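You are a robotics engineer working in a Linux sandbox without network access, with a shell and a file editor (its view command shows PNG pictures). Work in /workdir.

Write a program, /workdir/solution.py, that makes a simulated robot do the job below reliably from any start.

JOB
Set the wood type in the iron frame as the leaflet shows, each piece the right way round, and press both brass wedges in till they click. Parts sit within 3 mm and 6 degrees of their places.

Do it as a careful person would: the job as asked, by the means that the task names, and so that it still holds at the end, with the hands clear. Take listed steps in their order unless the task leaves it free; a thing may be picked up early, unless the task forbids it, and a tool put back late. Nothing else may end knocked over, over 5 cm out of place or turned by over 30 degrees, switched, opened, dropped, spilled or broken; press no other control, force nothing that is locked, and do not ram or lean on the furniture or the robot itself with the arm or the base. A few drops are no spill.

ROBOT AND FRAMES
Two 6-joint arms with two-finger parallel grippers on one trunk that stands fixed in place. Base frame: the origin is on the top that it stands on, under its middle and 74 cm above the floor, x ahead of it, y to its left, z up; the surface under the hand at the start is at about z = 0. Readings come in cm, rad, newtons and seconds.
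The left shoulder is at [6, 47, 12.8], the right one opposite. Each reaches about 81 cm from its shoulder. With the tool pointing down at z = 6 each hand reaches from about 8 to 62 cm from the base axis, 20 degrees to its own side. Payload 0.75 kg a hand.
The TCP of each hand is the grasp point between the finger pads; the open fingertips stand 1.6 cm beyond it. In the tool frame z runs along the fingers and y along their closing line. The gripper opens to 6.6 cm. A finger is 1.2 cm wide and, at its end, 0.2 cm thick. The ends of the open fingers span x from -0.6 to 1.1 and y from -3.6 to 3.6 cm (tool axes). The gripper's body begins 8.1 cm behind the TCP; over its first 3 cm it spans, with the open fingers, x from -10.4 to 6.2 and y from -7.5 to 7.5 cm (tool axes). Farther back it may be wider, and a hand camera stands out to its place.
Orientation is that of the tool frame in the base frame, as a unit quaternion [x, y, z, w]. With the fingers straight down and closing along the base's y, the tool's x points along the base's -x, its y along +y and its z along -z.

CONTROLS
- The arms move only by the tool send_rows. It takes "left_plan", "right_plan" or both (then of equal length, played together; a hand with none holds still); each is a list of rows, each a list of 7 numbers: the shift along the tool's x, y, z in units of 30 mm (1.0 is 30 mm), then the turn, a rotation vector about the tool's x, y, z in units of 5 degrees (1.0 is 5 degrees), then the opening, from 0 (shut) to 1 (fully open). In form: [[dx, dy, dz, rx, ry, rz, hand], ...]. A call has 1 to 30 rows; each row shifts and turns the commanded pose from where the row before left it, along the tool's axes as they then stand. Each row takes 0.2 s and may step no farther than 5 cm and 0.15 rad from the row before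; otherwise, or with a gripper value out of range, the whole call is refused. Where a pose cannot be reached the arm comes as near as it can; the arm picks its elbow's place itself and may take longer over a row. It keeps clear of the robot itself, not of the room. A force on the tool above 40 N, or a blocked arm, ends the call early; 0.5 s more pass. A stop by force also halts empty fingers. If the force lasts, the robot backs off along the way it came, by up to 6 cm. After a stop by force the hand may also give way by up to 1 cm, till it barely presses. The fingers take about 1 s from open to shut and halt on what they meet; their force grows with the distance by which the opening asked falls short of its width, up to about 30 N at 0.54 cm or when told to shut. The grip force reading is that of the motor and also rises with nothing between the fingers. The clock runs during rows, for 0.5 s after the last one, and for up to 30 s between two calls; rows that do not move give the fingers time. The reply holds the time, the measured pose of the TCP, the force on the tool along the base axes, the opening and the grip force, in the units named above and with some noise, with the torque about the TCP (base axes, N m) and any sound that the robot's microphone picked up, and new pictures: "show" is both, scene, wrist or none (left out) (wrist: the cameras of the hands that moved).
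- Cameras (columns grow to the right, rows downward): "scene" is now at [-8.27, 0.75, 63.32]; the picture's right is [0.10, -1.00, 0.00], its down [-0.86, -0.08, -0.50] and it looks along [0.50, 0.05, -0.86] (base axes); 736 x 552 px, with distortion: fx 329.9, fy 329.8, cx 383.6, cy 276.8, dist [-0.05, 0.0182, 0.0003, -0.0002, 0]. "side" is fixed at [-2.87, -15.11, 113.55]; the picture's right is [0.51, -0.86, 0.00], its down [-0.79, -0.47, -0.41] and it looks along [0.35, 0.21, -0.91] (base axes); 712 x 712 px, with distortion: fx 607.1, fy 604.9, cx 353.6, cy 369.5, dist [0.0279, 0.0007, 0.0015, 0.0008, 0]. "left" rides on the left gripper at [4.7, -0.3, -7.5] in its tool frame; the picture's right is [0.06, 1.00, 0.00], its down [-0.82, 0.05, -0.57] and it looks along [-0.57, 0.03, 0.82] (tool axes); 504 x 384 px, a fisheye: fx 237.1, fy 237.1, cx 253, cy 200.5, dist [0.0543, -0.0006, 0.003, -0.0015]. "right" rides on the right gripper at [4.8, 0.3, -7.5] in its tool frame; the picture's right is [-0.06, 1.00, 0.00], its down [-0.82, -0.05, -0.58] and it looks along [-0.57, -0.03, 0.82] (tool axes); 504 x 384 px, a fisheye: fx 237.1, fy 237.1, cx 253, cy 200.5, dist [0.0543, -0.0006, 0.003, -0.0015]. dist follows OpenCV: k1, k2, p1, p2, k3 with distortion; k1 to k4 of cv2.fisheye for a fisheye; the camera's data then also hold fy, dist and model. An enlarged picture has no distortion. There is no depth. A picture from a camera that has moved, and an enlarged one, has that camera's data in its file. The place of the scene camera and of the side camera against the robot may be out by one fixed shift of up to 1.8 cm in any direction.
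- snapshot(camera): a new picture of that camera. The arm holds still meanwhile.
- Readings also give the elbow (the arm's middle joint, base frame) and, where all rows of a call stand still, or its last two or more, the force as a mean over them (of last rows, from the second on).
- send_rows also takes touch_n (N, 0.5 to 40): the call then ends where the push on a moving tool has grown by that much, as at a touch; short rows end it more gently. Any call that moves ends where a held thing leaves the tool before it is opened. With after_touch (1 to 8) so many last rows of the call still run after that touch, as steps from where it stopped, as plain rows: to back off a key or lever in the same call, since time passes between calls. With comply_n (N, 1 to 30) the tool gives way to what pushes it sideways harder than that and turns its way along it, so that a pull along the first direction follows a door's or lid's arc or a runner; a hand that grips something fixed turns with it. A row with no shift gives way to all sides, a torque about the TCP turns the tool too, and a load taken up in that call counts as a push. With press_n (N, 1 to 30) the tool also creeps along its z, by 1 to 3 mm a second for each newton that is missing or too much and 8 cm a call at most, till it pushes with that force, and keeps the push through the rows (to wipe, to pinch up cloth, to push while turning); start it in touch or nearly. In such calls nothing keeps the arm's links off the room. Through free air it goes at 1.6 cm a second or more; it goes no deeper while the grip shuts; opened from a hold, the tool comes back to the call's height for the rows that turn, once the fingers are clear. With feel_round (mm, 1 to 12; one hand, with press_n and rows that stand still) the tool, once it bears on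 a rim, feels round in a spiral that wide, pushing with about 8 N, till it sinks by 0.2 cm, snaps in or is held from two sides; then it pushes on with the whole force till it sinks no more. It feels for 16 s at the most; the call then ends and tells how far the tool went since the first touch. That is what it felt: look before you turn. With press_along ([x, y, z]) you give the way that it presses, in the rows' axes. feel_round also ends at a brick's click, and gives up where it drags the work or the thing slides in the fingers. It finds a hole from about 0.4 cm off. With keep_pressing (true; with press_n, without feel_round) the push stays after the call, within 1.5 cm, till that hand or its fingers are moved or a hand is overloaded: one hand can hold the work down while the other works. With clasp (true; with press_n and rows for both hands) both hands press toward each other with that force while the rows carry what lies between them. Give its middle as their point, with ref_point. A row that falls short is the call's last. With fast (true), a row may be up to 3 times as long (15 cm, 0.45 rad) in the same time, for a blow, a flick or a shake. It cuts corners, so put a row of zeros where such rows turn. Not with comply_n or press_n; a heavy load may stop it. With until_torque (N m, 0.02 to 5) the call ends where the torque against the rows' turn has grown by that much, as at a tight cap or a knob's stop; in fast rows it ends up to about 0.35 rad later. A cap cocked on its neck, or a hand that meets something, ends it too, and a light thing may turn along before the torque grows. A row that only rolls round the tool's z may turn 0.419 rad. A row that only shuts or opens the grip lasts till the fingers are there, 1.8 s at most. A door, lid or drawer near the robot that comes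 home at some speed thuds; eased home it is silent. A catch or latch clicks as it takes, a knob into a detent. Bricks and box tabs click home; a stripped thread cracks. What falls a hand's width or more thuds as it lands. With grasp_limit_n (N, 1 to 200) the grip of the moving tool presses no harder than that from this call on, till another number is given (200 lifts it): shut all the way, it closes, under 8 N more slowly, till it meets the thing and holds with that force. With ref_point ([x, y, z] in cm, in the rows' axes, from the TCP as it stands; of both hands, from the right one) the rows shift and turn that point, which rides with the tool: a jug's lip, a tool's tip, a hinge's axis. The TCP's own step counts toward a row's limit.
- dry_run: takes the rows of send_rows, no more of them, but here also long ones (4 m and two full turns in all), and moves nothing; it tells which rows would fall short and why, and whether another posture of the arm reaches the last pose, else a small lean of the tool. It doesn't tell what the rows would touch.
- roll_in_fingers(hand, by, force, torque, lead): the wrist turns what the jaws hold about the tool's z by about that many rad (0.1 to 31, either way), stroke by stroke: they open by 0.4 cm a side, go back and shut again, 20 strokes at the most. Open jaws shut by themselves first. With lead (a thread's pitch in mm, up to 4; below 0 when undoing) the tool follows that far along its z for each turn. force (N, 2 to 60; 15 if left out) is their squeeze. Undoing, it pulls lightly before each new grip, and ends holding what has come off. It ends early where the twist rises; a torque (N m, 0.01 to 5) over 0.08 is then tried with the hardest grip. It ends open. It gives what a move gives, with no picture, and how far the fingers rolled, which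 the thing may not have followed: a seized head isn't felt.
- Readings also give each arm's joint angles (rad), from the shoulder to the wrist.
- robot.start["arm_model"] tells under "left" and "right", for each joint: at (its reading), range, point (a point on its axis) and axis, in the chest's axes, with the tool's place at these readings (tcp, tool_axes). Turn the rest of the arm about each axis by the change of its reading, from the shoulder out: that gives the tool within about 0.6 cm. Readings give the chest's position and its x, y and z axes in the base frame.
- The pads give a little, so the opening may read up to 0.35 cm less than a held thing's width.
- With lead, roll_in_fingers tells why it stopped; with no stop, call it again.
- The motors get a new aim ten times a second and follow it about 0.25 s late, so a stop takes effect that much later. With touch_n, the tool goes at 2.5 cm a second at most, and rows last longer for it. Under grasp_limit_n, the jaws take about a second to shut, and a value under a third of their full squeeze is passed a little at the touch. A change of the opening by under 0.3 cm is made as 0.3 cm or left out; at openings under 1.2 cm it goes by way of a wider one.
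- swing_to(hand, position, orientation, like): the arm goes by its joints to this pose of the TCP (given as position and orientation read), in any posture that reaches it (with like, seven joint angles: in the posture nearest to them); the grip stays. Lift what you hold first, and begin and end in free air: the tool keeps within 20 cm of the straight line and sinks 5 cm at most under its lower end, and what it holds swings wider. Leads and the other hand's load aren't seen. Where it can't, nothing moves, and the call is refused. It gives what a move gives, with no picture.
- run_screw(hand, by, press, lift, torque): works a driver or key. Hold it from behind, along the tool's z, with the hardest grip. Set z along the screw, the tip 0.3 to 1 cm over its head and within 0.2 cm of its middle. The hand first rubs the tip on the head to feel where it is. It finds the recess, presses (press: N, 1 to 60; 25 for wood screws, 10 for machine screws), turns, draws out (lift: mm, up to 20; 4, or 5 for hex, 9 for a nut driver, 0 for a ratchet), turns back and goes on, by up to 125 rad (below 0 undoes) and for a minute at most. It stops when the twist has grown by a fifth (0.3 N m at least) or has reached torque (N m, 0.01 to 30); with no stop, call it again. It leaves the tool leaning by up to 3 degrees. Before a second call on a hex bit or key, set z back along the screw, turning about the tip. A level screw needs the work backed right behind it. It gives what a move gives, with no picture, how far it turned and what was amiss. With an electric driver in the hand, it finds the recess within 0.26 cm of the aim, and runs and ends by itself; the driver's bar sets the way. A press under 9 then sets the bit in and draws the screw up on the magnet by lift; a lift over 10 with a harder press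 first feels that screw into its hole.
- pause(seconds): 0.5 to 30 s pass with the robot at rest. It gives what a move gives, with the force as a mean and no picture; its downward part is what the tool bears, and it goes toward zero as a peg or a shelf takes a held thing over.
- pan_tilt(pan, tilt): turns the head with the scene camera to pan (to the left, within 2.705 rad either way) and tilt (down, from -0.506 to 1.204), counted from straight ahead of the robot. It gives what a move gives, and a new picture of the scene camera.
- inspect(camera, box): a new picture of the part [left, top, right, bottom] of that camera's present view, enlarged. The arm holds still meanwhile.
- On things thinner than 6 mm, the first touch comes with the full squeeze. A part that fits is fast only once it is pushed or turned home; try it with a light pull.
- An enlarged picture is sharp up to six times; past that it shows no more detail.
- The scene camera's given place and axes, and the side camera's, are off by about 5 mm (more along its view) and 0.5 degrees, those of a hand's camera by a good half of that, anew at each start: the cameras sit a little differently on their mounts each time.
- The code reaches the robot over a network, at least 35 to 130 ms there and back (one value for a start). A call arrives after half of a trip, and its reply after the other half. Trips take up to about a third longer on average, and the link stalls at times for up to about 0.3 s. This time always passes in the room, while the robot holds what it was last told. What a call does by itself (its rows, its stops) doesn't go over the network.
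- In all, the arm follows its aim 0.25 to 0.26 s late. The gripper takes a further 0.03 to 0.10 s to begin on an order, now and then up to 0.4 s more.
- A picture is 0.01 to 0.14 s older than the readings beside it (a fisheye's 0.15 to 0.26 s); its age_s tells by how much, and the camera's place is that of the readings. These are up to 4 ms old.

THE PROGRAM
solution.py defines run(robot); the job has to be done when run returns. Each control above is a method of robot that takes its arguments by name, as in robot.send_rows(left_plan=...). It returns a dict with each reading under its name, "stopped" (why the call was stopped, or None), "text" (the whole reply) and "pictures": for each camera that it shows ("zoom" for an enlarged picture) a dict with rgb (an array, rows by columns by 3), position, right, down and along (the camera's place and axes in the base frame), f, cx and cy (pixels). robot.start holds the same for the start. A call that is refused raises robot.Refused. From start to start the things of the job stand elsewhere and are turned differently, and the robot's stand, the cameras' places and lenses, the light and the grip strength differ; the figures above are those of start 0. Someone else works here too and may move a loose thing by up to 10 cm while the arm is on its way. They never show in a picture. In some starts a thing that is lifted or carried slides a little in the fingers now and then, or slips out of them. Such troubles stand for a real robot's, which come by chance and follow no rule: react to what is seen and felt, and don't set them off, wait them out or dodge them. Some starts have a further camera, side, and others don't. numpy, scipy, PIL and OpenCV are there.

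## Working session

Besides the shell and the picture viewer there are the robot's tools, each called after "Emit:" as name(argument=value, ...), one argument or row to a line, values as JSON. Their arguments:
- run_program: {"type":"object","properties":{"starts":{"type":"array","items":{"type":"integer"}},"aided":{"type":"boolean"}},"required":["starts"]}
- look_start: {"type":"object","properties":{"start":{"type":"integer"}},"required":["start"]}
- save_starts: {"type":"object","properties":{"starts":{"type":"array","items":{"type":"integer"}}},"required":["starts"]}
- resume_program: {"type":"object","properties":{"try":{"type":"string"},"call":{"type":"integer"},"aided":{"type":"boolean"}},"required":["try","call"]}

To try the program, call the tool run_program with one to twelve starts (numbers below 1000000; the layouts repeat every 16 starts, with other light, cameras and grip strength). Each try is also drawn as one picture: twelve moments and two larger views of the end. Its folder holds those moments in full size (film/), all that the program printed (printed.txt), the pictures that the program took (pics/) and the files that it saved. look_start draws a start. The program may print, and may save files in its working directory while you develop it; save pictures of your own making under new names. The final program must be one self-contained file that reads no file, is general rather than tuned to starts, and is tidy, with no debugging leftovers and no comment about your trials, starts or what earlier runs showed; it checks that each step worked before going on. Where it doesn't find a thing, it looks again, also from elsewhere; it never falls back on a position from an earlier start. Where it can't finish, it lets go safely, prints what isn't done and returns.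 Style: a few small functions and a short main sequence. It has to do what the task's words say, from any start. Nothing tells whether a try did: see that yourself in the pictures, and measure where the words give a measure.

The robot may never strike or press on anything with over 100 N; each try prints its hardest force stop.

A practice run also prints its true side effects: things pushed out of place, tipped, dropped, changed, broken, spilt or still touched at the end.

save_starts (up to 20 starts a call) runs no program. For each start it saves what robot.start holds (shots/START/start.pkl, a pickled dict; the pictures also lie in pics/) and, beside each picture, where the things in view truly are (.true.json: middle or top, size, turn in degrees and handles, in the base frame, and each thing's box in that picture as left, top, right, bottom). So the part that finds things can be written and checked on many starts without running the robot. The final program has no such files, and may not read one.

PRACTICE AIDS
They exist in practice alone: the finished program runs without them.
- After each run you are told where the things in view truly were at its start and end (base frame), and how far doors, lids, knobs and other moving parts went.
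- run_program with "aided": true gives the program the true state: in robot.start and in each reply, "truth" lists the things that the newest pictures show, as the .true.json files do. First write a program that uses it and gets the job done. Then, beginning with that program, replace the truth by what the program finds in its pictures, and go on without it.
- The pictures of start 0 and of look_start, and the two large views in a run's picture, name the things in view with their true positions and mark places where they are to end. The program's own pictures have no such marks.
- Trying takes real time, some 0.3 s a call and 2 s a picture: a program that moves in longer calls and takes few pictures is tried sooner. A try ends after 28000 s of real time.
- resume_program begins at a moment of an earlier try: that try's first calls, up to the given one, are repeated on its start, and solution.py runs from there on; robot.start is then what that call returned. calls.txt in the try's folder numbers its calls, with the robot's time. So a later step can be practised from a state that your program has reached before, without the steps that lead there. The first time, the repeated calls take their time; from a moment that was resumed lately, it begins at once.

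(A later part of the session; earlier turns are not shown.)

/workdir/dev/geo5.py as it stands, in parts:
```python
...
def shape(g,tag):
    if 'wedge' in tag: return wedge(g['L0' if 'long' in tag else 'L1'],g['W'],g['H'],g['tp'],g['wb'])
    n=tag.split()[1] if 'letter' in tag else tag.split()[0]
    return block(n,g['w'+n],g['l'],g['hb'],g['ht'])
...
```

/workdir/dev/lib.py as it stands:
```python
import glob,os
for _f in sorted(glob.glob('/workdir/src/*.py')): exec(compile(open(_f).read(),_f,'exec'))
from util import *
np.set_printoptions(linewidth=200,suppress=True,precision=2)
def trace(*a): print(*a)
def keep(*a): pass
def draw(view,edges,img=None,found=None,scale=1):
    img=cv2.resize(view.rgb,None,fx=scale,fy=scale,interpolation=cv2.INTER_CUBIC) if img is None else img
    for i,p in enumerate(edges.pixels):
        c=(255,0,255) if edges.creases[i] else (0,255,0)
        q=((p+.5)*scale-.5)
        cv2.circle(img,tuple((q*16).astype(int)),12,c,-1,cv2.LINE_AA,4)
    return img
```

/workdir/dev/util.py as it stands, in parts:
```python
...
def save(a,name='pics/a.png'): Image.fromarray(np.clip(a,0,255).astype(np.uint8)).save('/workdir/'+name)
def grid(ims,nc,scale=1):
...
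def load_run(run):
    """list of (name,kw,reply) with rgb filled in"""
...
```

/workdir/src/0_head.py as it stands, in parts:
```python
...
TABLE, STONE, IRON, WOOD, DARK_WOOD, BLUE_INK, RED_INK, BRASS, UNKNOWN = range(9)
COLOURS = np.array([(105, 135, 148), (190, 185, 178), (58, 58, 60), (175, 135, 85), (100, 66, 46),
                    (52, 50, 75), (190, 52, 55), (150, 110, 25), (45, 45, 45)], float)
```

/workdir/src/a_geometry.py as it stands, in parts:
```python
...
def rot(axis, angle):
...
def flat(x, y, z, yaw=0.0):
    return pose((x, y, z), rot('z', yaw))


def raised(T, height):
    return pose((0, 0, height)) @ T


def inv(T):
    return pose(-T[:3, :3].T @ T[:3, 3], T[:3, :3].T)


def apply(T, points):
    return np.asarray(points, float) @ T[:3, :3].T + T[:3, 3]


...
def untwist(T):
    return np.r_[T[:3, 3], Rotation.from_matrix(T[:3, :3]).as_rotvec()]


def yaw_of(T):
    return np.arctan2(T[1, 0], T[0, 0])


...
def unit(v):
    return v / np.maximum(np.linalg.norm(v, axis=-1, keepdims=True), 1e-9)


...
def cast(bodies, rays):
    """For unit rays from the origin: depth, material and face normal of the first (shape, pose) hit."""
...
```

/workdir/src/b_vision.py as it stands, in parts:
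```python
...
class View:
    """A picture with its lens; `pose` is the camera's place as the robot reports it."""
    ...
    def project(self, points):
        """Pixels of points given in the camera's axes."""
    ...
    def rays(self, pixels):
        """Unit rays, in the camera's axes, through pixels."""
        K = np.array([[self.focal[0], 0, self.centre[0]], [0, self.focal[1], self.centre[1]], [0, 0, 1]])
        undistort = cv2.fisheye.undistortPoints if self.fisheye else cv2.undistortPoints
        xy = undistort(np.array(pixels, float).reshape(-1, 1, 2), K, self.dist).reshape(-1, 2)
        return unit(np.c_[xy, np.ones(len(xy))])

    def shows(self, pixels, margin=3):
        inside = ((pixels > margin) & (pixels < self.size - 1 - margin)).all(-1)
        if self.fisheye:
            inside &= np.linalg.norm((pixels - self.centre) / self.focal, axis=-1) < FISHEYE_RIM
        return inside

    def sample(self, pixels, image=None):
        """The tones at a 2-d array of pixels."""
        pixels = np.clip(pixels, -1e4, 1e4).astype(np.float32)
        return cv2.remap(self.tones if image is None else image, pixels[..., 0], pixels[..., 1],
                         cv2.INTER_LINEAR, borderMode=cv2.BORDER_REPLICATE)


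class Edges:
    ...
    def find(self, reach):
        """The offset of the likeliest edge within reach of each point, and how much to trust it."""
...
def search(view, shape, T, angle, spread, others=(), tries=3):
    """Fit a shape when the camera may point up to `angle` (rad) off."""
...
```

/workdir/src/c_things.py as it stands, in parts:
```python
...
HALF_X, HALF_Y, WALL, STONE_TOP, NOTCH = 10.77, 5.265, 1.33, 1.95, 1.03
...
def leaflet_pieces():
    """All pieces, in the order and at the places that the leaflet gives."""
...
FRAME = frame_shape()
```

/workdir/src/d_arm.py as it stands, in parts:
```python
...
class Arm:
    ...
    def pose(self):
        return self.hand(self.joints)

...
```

View /workdir/pics/a.png

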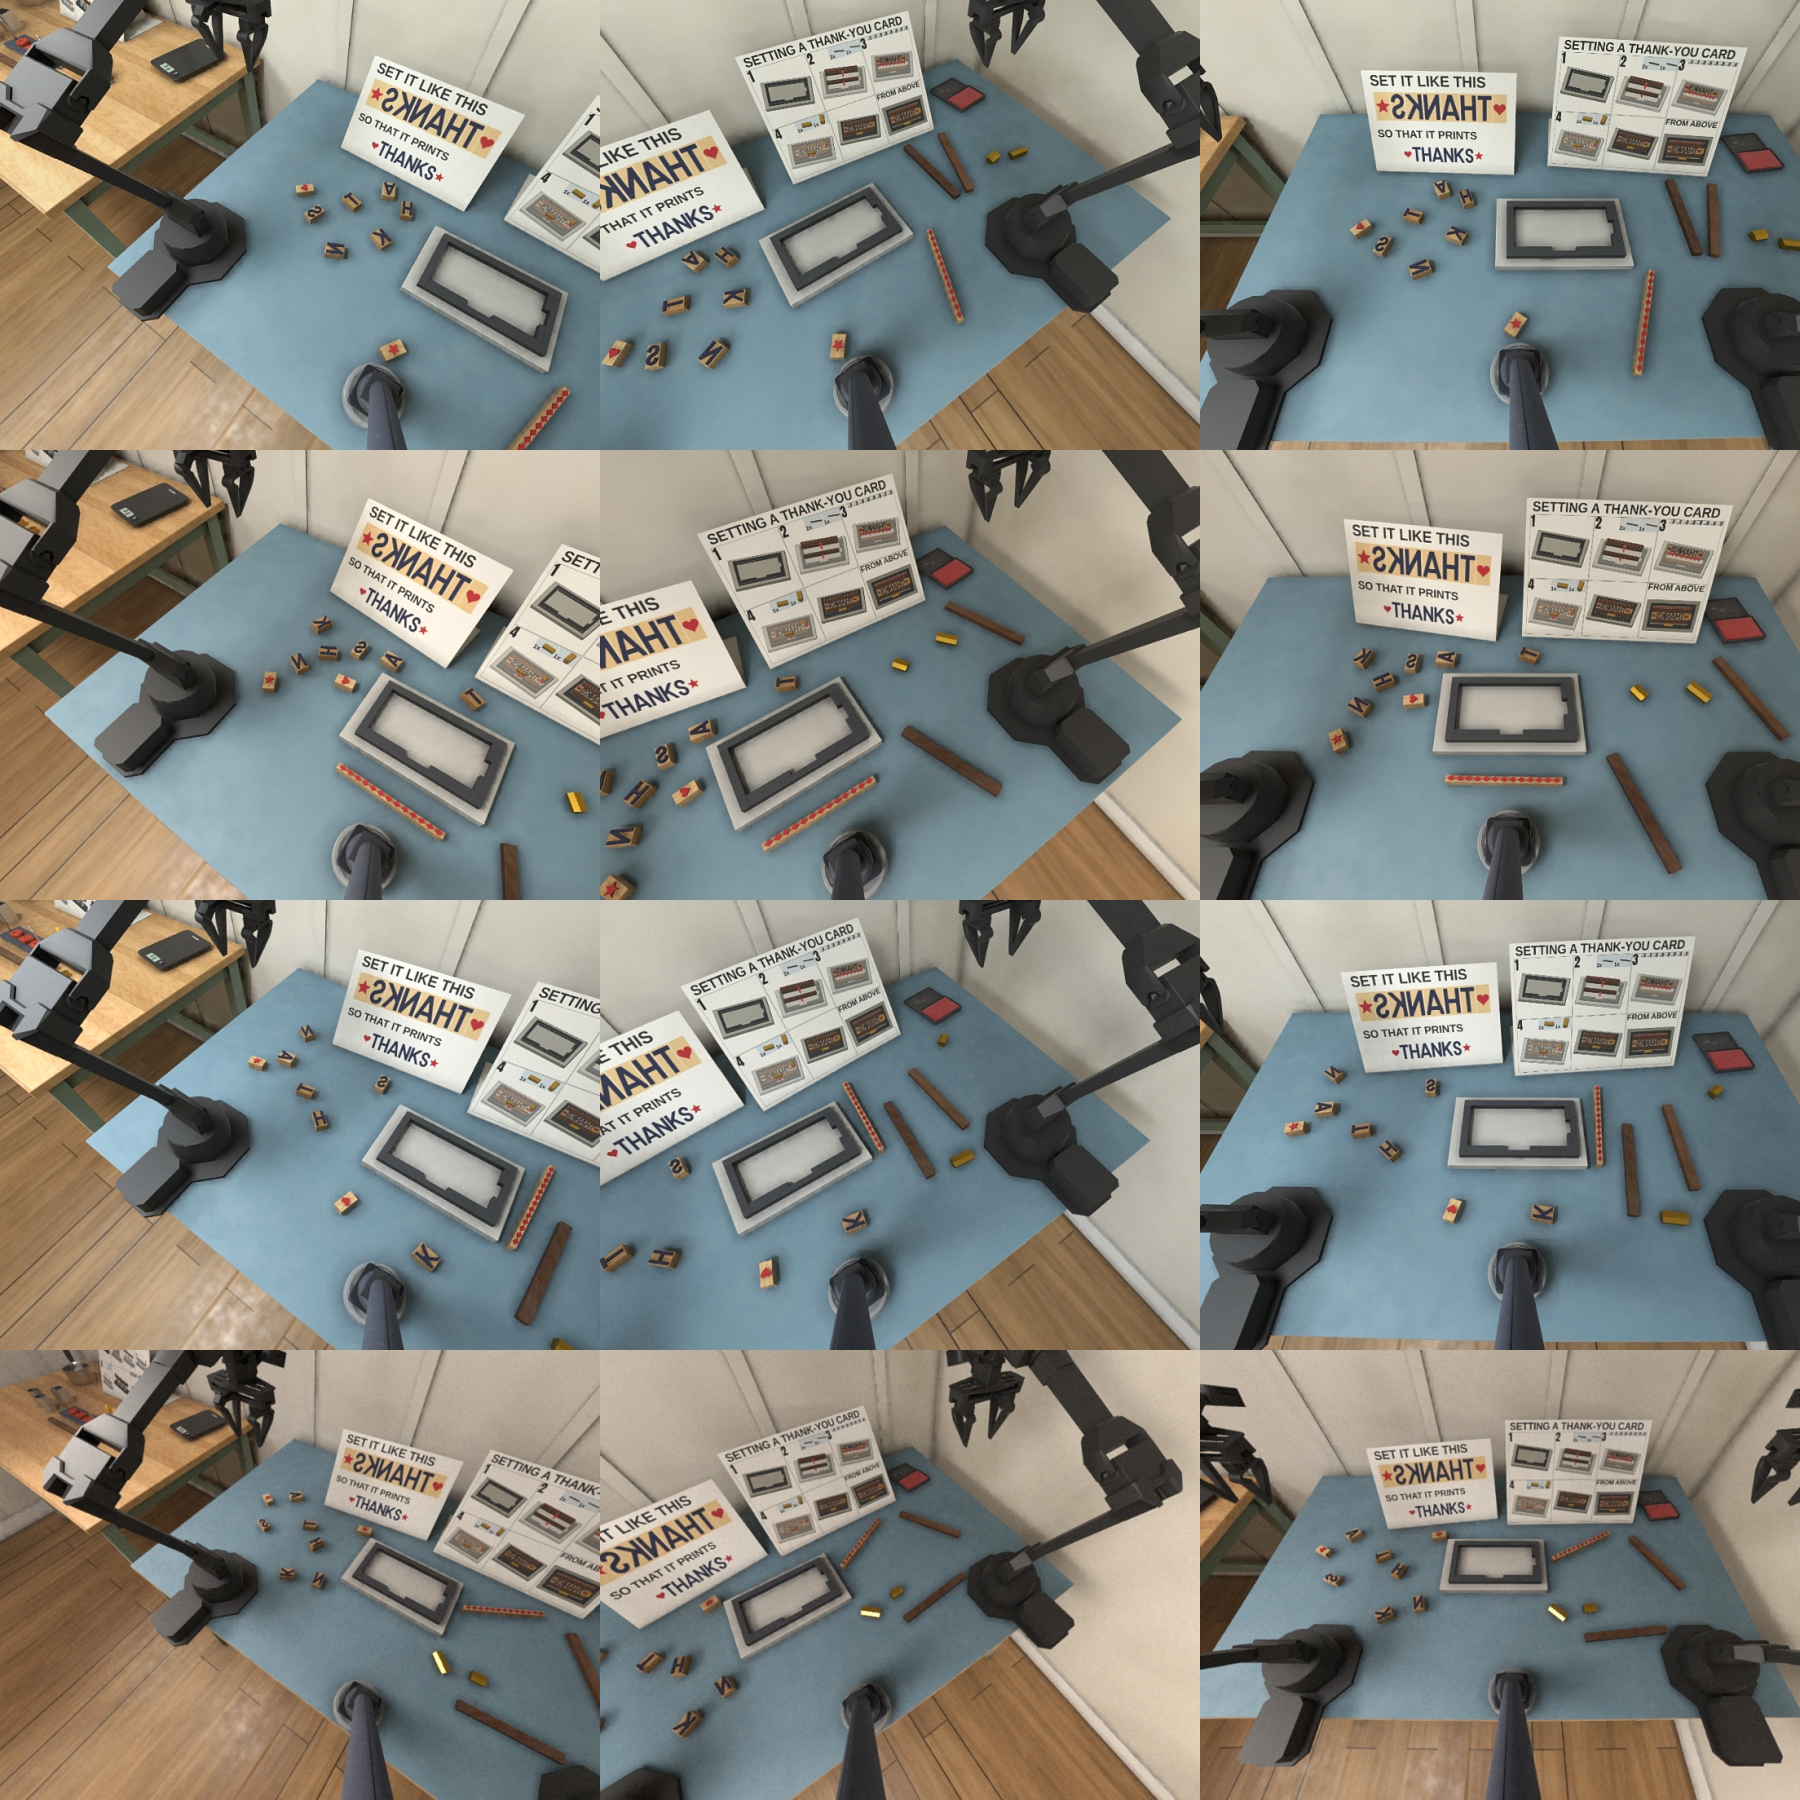

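```bash
cd /workdir/dev; cat > data.py <<'EOF'
from lib import *
PIECES=leaflet_pieces()
BY={p.name:p for p in PIECES}
def piece_of(name):
    if 'stick' in name: return BY['far stick']
    if 'strip' in name: return BY['diamond strip']
    if 'wedge' in name: return BY[name.split()[0]+' wedge']
    w=name.split(); return BY[(w[1].upper() if w[0]=='letter' else w[0])+' block']
def true_poses(t):
    p=piece_of(t['name']); P=flat(*t['centre'][:2],0,np.radians(t['yaw']))
    if p.kind!='wedge': return [raised(P,p.size[2]/2)]
    return [P@flat(0,0,0.9,np.radians(a+(90 if 'short' in p.name else 0)))@pose(turn=rot('x',np.pi/2)) for a in (0,180)]
def things(log):
    T={}
    for n,kw,d in log:
        for t in d.get('truth') or []:
            if not any(k in t['name'] for k in('card','leaflet','pad')): T[t['name'],tuple(t['centre'])]=t
    return list(T.values())
RUNS=sorted(glob.glob('/workdir/runs/00[78]_start*'),key=lambda s:int(s.split('start')[1]))
EOF
cat > col.py <<'EOF'
from data import *
S={m:[] for m in range(8)}
def feat(t): return np.stack([t[...,0]-t[...,1],t[...,1]-t[...,2],t.mean(-1)],-1)
def collect(v,ts,ang,tag):
    f=feat(v.tones); blue=(f[...,0]+f[...,1])<-0.12
    ref=np.median(f[blue],0)
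    for t in ts:
        p=piece_of(t['name']); Ts=[inv(v.pose)@P for P in true_poses(t)]
        if not v.shows(v.project(Ts[0][:3,3]),30) or Ts[0][2,3]<1: continue
        fit=max((search(v,p.shape,T,ang,[1,1,1,.03,.03,.03]) for T in Ts),key=lambda f:f.count)
        if fit.share<0.6: continue
        c=v.project(apply(fit.pose,p.shape.corners)); lo=np.clip(c.min(0)-15,0,v.size-1).astype(int); hi=np.clip(c.max(0)+15,0,v.size-1).astype(int)
        px=np.stack(np.meshgrid(np.arange(lo[0],hi[0]),np.arange(lo[1],hi[1])),-1)
        m=cast([(p.shape,fit.pose)],v.rays(px.reshape(-1,2)))[1].reshape(px.shape[:2])
        for k in np.unique(m):
            mk=cv2.erode((m==k).astype(np.uint8),np.ones((5,5)))>0
            x=(f[lo[1]:hi[1],lo[0]:hi[0]]-ref)[mk]
            if len(x): S[k].append(x[np.random.randint(len(x),size=150)])
    return ref
for run in RUNS:
    log=load_run(run); ts=things(log); refs=[]
    for n,kw,d in log:
        if n=='inspect': refs.append(collect(View(d['pictures']['zoom']),ts,0.035,run))
        if n=='pan_tilt' and kw['pan']==0:
            v=View(d['pictures']['scene']); f=feat(v.tones); r0=np.median(f[(f[...,0]+f[...,1])<-0.12],0)
    print(run[-7:],r0,np.min(refs,0),np.max(refs,0))
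for run in ('005_start0','005_start16'):
    log=load_run('/workdir/runs/'+run); ts=things(log)
    for n,kw,d in log:
        if n=='inspect' and ('block' in kw['tag'] or 'wedge' in kw['tag']):
            r=collect(View(d['pictures']['zoom']),[t for t in ts if t['name']==kw['tag']][:1],0.12,run)
    print(run,r)
S={k:np.vstack(x) for k,x in S.items() if x}
pickle.dump(S,open('col.pkl','wb'))
img=np.full((500,1500,3),255,np.uint8)
for k,x in S.items():
    print(k,len(x),np.percentile(x,[1,10,50,90,99],axis=0).T.round(2).tolist())
    c=tuple(int(a) for a in COLOURS[k])
    for j,(a,b) in enumerate(((0,1),(0,2),(1,2))):
        for y in x[np.random.randint(len(x),size=4000)]:
            cv2.circle(img,(int(j*500+130+y[a]*200),int((370 if b==1 else 200)-y[b]*200)),1,c,-1)
save(img)
EOF
python col.py
```

```text
_start1 [-0.19 -0.06  4.92] [-0.19 -0.07  4.84] [-0.18 -0.05  5.21]
_start2 [-0.18 -0.06  4.79] [-0.19 -0.06  4.84] [-0.17 -0.05  5.09]
_start3 [-0.16 -0.05  4.89] [-0.17 -0.05  4.94] [-0.15 -0.04  5.05]
_start4 [-0.17 -0.09  4.86] [-0.18 -0.09  4.88] [-0.16 -0.09  5.11]
_start5 [-0.2  -0.08  4.93] [-0.2  -0.08  4.98] [-0.19 -0.07  5.23]
_start6 [-0.21 -0.09  4.89] [-0.22 -0.08  4.93] [-0.21 -0.08  5.15]
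_start7 [-0.14 -0.05  4.82] [-0.14 -0.05  4.79] [-0.14 -0.05  4.98]
_start8 [-0.16 -0.04  4.91] [-0.17 -0.04  4.96] [-0.15 -0.04  5.12]
_start9 [-0.16 -0.05  4.99] [-0.16 -0.05  4.8 ] [-0.16 -0.04  5.04]
start10 [-0.18 -0.06  5.  ] [-0.18 -0.06  4.96] [-0.17 -0.05  5.27]
start11 [-0.13 -0.01  4.88] [-0.13 -0.01  4.89] [-0.12 -0.01  4.98]
start12 [-0.13  0.    4.99] [-0.14 -0.    4.85] [-0.13  0.01  5.34]
start13 [-0.15 -0.04  4.82] [-0.16 -0.04  4.87] [-0.14 -0.03  5.07]
start14 [-0.13 -0.04  4.9 ] [-0.13 -0.04  5.  ] [-0.12 -0.03  5.19]
start15 [-0.14 -0.01  4.76] [-0.14 -0.01  4.78] [-0.13  0.    5.07]
005_start0 [-0.12 -0.01  4.94]
005_start16 [-0.17 -0.04  4.79]
0 54600 [[-0.08, -0.01, 0.0, 0.02, 0.2], [-0.02, -0.01, 0.0, 0.02, 0.24], [-0.93, -0.33, -0.07, 0.04, 0.43]]
3 36900 [[0.23, 0.32, 0.36, 0.41, 0.44], [0.25, 0.33, 0.38, 0.45, 0.56], [-0.84, -0.62, -0.14, 0.18, 0.67]]
4 6300 [[0.24, 0.37, 0.46, 0.49, 0.51], [0.09, 0.19, 0.29, 0.34, 0.37], [-0.92, -0.76, -0.55, -0.38, -0.29]]
5 24300 [[0.01, 0.13, 0.15, 0.18, 0.26], [-0.24, -0.21, -0.16, -0.11, 0.06], [-1.2, -0.79, -0.67, -0.59, 0.13]]
6 12600 [[1.02, 1.1, 1.2, 1.29, 1.33], [-0.01, 0.0, 0.03, 0.07, 0.18], [-0.97, -0.49, -0.37, -0.29, -0.24]]
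7 11400 [[0.14, 0.26, 0.43, 0.46, 0.47], [0.17, 0.83, 1.07, 1.13, 1.2], [-0.85, -0.71, -0.45, -0.24, 0.67]]
```

View /workdir/pics/a.png

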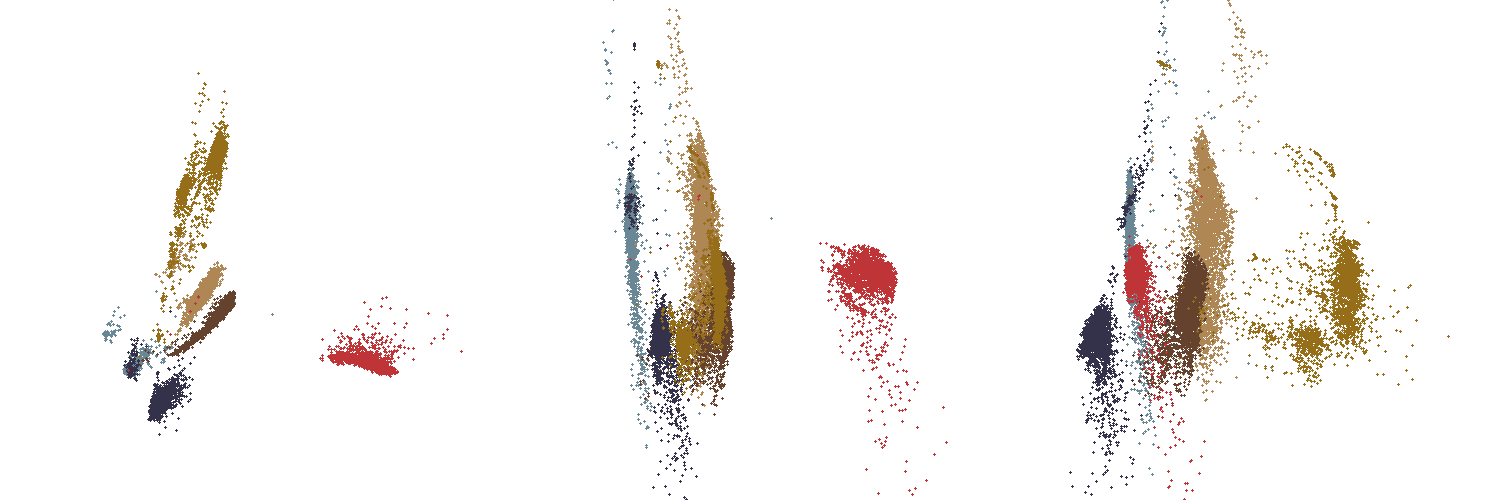

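```bash
cd /workdir; cat > src/e_finding.py <<'EOF'
# ---------------------------------------------------------------- finding things on the table

# Typical looks of the materials against the mat: red over green, green over blue, and brightness.
LOOKS = {TABLE: [(0, 0, 0), (0.02, 0.01, -0.7)], STONE: [(0.18, 0.1, 0.35)], IRON: [(0.16, 0.04, -0.7)],
         WOOD: [(0.28, 0.28, -0.7), (0.35, 0.37, -0.2), (0.41, 0.47, 0), (0.33, 0.36, 0.4)],
         DARK_WOOD: [(0.33, 0.17, -0.85), (0.42, 0.25, -0.65), (0.49, 0.33, -0.45)],
         BLUE_INK: [(0.15, -0.16, -0.67)], RED_INK: [(1.2, 0.03, -0.4), (0.8, 0.12, -0.3)],
         BRASS: [(0.27, 0.8, -0.7), (0.43, 1.07, -0.4), (0.3, 0.65, 0.5), (0.15, 0.3, 0.65)]}
# What it counts when a material (row) is expected and another (column) is seen.
AGREEMENT = np.array([[0, 0, 0, 0, 0, 0, 0, 0],
                      [-1, 1, -0.5, 0, 0, 0, 0, 0],
                      [-1, -1, 1, 0, 0, 0.5, 0, 0],
                      [-1, -0.7, -0.6, 1, 0.6, -0.4, -0.4, -0.2],
                      [-1, -1, -0.6, 0.3, 1, -0.5, -0.5, -0.5],
                      [-1, -1, 0, -0.4, -0.2, 1, -0.5, -0.5],
                      [-1, -1, -1, -0.4, -0.2, -0.5, 1, -0.5],
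                      [-1, -0.1, -0.6, 0, -0.5, -0.5, -0.5, 1]], np.float32)
UPRIGHT = np.eye(3)
ON_SIDE = [rot('x', np.pi / 2), rot('x', -np.pi / 2)]
ON_FLANK = [rot('y', np.pi / 2), rot('y', -np.pi / 2)]
UPSIDE_DOWN = rot('x', np.pi)
USUAL_RESTS = dict(block=[UPRIGHT], strip=[UPRIGHT], stick=[UPRIGHT], wedge=[ON_SIDE[0], UPRIGHT])
OTHER_RESTS = dict(block=[*ON_SIDE, *ON_FLANK, UPSIDE_DOWN], strip=[ON_SIDE[0], UPSIDE_DOWN], stick=[ON_SIDE[0]],
                   wedge=[ON_FLANK[0], UPSIDE_DOWN])


def hues(tones):
    return np.stack([tones[..., 0] - tones[..., 1], tones[..., 1] - tones[..., 2], tones.mean(-1)], -1)


def material_chances(view, pixels):
    """For a 2-d array of pixels, the chance of each material."""
    every = hues(view.tones[::4, ::4]).reshape(-1, 3)
    warmth = every[:, 0] + every[:, 1]
    mat = np.median(every[warmth < np.percentile(warmth, 8) + 0.05], axis=0)
    seen = hues(view.sample(pixels)) - mat
    distances = np.stack([np.min([np.linalg.norm((seen - look) * (1, 1, 0.13), axis=-1) for look in LOOKS[m]], 0)
                          for m in range(UNKNOWN)], -1)
    chances = np.exp((distances.min(-1, keepdims=True) - distances) / 0.02)
    return chances / chances.sum(-1, keepdims=True)


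def resting(piece, rest, x, y, yaw, floor=0.0):
    return pose((x, y, floor + np.abs(rest[2]) @ piece.size / 2), rot('z', yaw) @ rest)


def rest_spread(T, slide, lift, tilt, turn):
    """A `spread` for Fit of a thing that lies flat at pose T."""
    up = np.abs(T[2, :3]).round()
    return np.r_[slide + (lift - slide) * up, tilt + (turn - tilt) * up]


def levelled(T):
    """T turned the least so that one of its axes is plumb."""
    up = np.where(np.abs(T[2, :3]) == np.abs(T[2, :3]).max(), np.sign(T[2, :3]), 0)
    return pose(T[:3, 3], Rotation.from_rotvec(np.cross(T[:3, :3] @ up, (0, 0, 1))).as_matrix() @ T[:3, :3])


class Chart:
    """What a view shows of the table between two corners, laid out flat at `scale` cells a centimetre."""

    def __init__(self, view, camera, low, high, scale, hiding=(), level=1.0):
        self.eye, self.low, self.scale, self.level = camera[:3, 3], np.array(low, float), scale, level
        xs, ys = (np.arange(a, b, 1 / scale) for a, b in zip(low, high))
        self.places = np.stack(np.meshgrid(xs, ys, [level]), -1)[:, :, 0]
        points = apply(inv(camera), self.places)
        pixels = view.project(points)
        self.seen = view.shows(pixels, 1) & (points[..., 2] > 0)
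        if hiding:
            self.seen &= np.isinf(cast(hiding, unit(points.reshape(-1, 3)))[0]).reshape(self.seen.shape)
        self.chances = (material_chances(view, pixels) * self.seen[..., None]).astype(np.float32)

    def outlines(self, shape, T):
        """The outline in cells, and the material, of each solid in the order in which to paint them."""
        from_above = apply(inv(T), self.eye)[2] > shape.middle[2]
        for solid in shape.solids if from_above else shape.solids[::-1]:
            way = apply(T, solid.corners) - self.eye
            places = self.eye[:2] + way[:, :2] * (self.level - self.eye[2]) / np.minimum(way[:, 2:], -0.5)
            yield cv2.convexHull(((places - self.low) * self.scale * 16).astype(np.int32))[:, 0], solid.material

    def paint(self, shape, T):
        """A picture of the shape's materials, and the cell of its corner."""
        outlines = list(self.outlines(shape, T))
        corners = np.vstack([outline for outline, _ in outlines]) // 16
        corner, size = corners.min(0), np.ptp(corners, axis=0) + 2
        picture = np.zeros(size[::-1] * 3, np.uint8)
        for outline, material in outlines:
            cv2.fillConvexPoly(picture, (outline - 16 * corner) * 3 + 16, material, shift=4)
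        return picture[1::3, 1::3], corner

    def erase(self, shape, T):
        """Forget what a known thing covers."""
        covered = np.zeros(self.seen.shape, np.uint8)
        for outline, _ in self.outlines(shape, T):
            cv2.fillConvexPoly(covered, outline, 1, shift=4)
        self.chances[cv2.dilate(covered, np.ones((3, 3))) > 0] *= np.arange(UNKNOWN) == TABLE

    def match(self, shape, poses):
        """Slide the shape over the chart in each pose; the best area of agreement, its share of the shape, the pose."""
        gains, best = self.chances @ AGREEMENT.T, (0.0, 0.0, poses[0])
        for T in poses:
            picture, corner = self.paint(shape, T)
            if (np.array(picture.shape) > self.seen.shape).any():
                continue
            total = sum(cv2.matchTemplate(np.ascontiguousarray(gains[..., m]), (picture == m).astype(np.float32), cv2.TM_CCORR)
                        for m in {solid.material for solid in shape.solids})
            _, gain, _, at = cv2.minMaxLoc(total)
            if gain / self.scale ** 2 > best[0]:
                moved = pose((*((at - corner) / self.scale), 0)) @ T
                best = gain / self.scale ** 2, gain / np.count_nonzero(picture), moved
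        return best

    def match_piece(self, piece, rests, floor=0.0):
        """`match` for a piece at any turn, done once more near the best find."""
        x, y = self.places.mean((0, 1))[:2]
        step = np.radians(3 if piece.size[0] > 10 else 12)
        poses = [resting(piece, rest, x, y, yaw, floor) for rest in rests
                 for yaw in np.arange(0, np.pi if piece.symmetric and abs(rest[2, 2]) > 0.5 else 2 * np.pi, step)]
        T = self.match(piece.shape, poses)[2]
        return self.match(piece.shape, [pose(T[:3, 3], rot('z', a * step) @ T[:3, :3]) for a in np.linspace(-0.5, 0.5, 5)])

    def blobs(self):
        """The corners of the patches that have the colours of pieces and are not drawn on a card."""
        coloured = (self.chances[..., WOOD:].sum(-1) > 0.5).astype(np.uint8)
        count, labels = cv2.connectedComponents(cv2.morphologyEx(coloured, cv2.MORPH_CLOSE, np.ones((3, 3))))
        for patch in (labels == k for k in range(1, count)):
            rim = (cv2.dilate(patch.astype(np.uint8), np.ones((7, 7))) > 0) & ~patch
            if 3 < patch.sum() / self.scale ** 2 < 250 and self.seen[rim].all():
                places = self.places[patch][:, :2]
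                yield places.min(0), places.max(0), self.chances[rim][:, TABLE].mean()
EOF
cd dev; cat > t_find.py <<'EOF'
from data import *
import time
ims=[]
for run in RUNS:
    log=load_run(run); ts=things(log)
    v=[View(d['pictures']['scene']) for n,kw,d in log if n=='pan_tilt'][-1]
    t0=time.time()
    c=Chart(v,v.pose,(10,-45),(65,45),2,level=STONE_TOP)
    g,q,F=c.match(FRAME,[flat(35,0,STONE_TOP,np.radians(a-90)) for a in range(-30,31,3)])
    f=search(v,FRAME,inv(v.pose)@F,0.015,[1.5,1.5,1.5,.015,.015,.05])
    F1=v.pose@f.pose
    F=flat(*F1[:2,3],STONE_TOP,yaw_of(F1)); cam=F@inv(f.pose)
    t1=time.time()
    c=Chart(v,cam,(-10,-85),(85,85),3)
    B=list(c.blobs())
    print(run[-7:],'%.2f %.2f'%(q,f.share),F1[:3,3],np.degrees(untwist(inv(F)@F1)[3:5]),'%.1f'%np.degrees(yaw_of(F)),len(B),np.sort([b[2] for b in B]).round(1),'%.1f %.1f'%(t1-t0,time.time()-t1))
    ims.append((c.chances@COLOURS[:8]).transpose(1,0,2)[::-1,::-1])
    for lo,hi,m in B:
        a=((np.array([85,85])-lo)*3).astype(int)[::-1]; b=((np.array([85,85])-hi)*3).astype(int)[::-1]
        ims[-1]=cv2.rectangle(np.ascontiguousarray(ims[-1]),tuple(map(int,a)),tuple(map(int,b)),(0,255,0) if m>.3 else (255,0,255))
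save(grid(ims[:12],3))
EOF
python t_find.py
```

```text
_start1 0.81 0.95 [ 31.06 -10.94   1.8 ] [-0.12  0.31] -89.7 27 [0.  0.  0.  0.  0.  0.  0.  0.  0.  0.  0.  0.  0.3 0.7 0.7 0.7 0.7 0.8 0.8 0.8 0.8 0.8 0.8 0.8 0.8 0.9 0.9] 0.2 0.1
_start2 0.79 0.87 [35.24 -5.25  1.52] [0.46 0.75] -89.7 30 [0.  0.  0.  0.  0.  0.  0.  0.  0.  0.  0.  0.  0.  0.  0.1 0.4 0.5 0.6 0.6 0.6 0.6 0.7 0.7 0.7 0.7 0.7 0.7 0.8 0.8 0.8] 0.2 0.1
_start3 0.77 0.81 [24.15  0.61  1.73] [-0.18 -0.06] -90.2 28 [0.  0.  0.  0.  0.  0.  0.  0.  0.  0.  0.  0.  0.1 0.3 0.3 0.7 0.7 0.7 0.7 0.8 0.8 0.8 0.8 0.8 0.8 0.8 0.9 0.9] 0.2 0.1
_start4 0.80 0.84 [32.13 -0.57  1.37] [-0.08 -0.05] -90.0 29 [0.  0.  0.  0.  0.  0.  0.  0.  0.  0.  0.  0.  0.  0.  0.  0.3 0.7 0.7 0.8 0.8 0.8 0.8 0.8 0.8 0.8 0.8 0.8 0.9 0.9] 0.2 0.1
_start5 0.81 0.82 [31.63 -0.98  1.56] [ 0.14 -0.27] -90.5 29 [0.  0.  0.  0.  0.  0.  0.  0.  0.  0.  0.  0.  0.  0.  0.  0.3 0.7 0.7 0.7 0.7 0.8 0.8 0.8 0.8 0.8 0.8 0.8 0.9 0.9] 0.2 0.1
_start6 0.86 0.82 [29.73 -0.68  2.59] [ 0.45 -0.1 ] -89.7 27 [0.  0.  0.  0.  0.  0.  0.  0.  0.  0.  0.  0.  0.  0.4 0.6 0.7 0.7 0.7 0.7 0.7 0.7 0.8 0.8 0.8 0.8 0.9 0.9] 0.2 0.1
_start7 0.83 0.83 [36.61  5.18  2.25] [-0.04  0.61] -89.9 31 [0.  0.  0.  0.  0.  0.  0.  0.  0.  0.  0.  0.  0.  0.  0.1 0.3 0.5 0.5 0.6 0.6 0.7 0.7 0.7 0.7 0.7 0.7 0.7 0.7 0.7 0.8 0.8] 0.2 0.2
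_start8 0.83 0.87 [35.2  -5.78  2.14] [0.07 0.17] -89.7 27 [0.  0.  0.  0.  0.  0.  0.  0.  0.  0.  0.  0.4 0.5 0.5 0.6 0.7 0.7 0.7 0.7 0.8 0.8 0.8 0.8 0.8 0.8 0.9 0.9] 0.2 0.1
_start9 0.89 0.95 [ 34.6  -16.67   3.29] [-0.13 -0.52] -89.7 29 [0.  0.  0.  0.  0.  0.  0.  0.  0.  0.  0.  0.  0.  0.  0.  0.6 0.7 0.7 0.7 0.7 0.7 0.7 0.8 0.8 0.8 0.8 0.8 0.9 0.9] 0.2 0.1
start10 0.87 0.80 [36.28  3.38  2.47] [ 0.71 -0.44] -90.3 32 [0.  0.  0.  0.  0.  0.  0.  0.  0.  0.  0.  0.  0.  0.  0.1 0.2 0.4 0.5 0.6 0.7 0.7 0.7 0.8 0.8 0.8 0.8 0.8 0.8 0.8 0.8 0.9 0.9] 0.2 0.1
start11 0.88 0.80 [32.41 -0.19  2.84] [0.6  0.01] -90.2 39 [0.  0.  0.  0.  0.  0.  0.  0.  0.  0.  0.  0.  0.  0.  0.  0.  0.  0.  0.  0.  0.  0.  0.  0.3 0.5 0.7 0.7 0.7 0.7 0.7 0.7 0.8 0.8 0.8 0.8 0.8 0.9 0.9 0.9] 0.2 0.1
start12 0.85 0.85 [31.15 -1.16  2.64] [0.2  0.14] -90.3 35 [0.  0.  0.  0.  0.  0.  0.  0.  0.  0.  0.  0.  0.  0.  0.  0.  0.  0.  0.2 0.3 0.6 0.6 0.7 0.7 0.7 0.8 0.8 0.8 0.8 0.8 0.8 0.8 0.8 0.9 0.9] 0.2 0.1
start13 0.81 0.81 [29.45  0.33  2.21] [0.23 0.28] -89.5 26 [0.  0.  0.  0.  0.  0.  0.  0.  0.  0.  0.  0.  0.4 0.5 0.7 0.7 0.7 0.7 0.7 0.7 0.7 0.8 0.8 0.8 0.9 0.9] 0.2 0.1
start14 0.83 0.87 [32.05 -9.16  2.25] [0.41 0.41] -89.3 30 [0.  0.  0.  0.  0.  0.  0.  0.  0.  0.  0.  0.  0.  0.  0.4 0.6 0.7 0.7 0.7 0.7 0.7 0.7 0.7 0.7 0.8 0.8 0.8 0.8 0.9 0.9] 0.2 0.1
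start15 0.83 0.90 [35.29 -5.77  1.83] [0.41 0.17] -90.0 28 [0.  0.  0.  0.  0.  0.  0.  0.  0.  0.  0.  0.  0.4 0.4 0.5 0.6 0.6 0.6 0.7 0.7 0.7 0.7 0.7 0.7 0.8 0.8 0.9 0.9] 0.2 0.1
```

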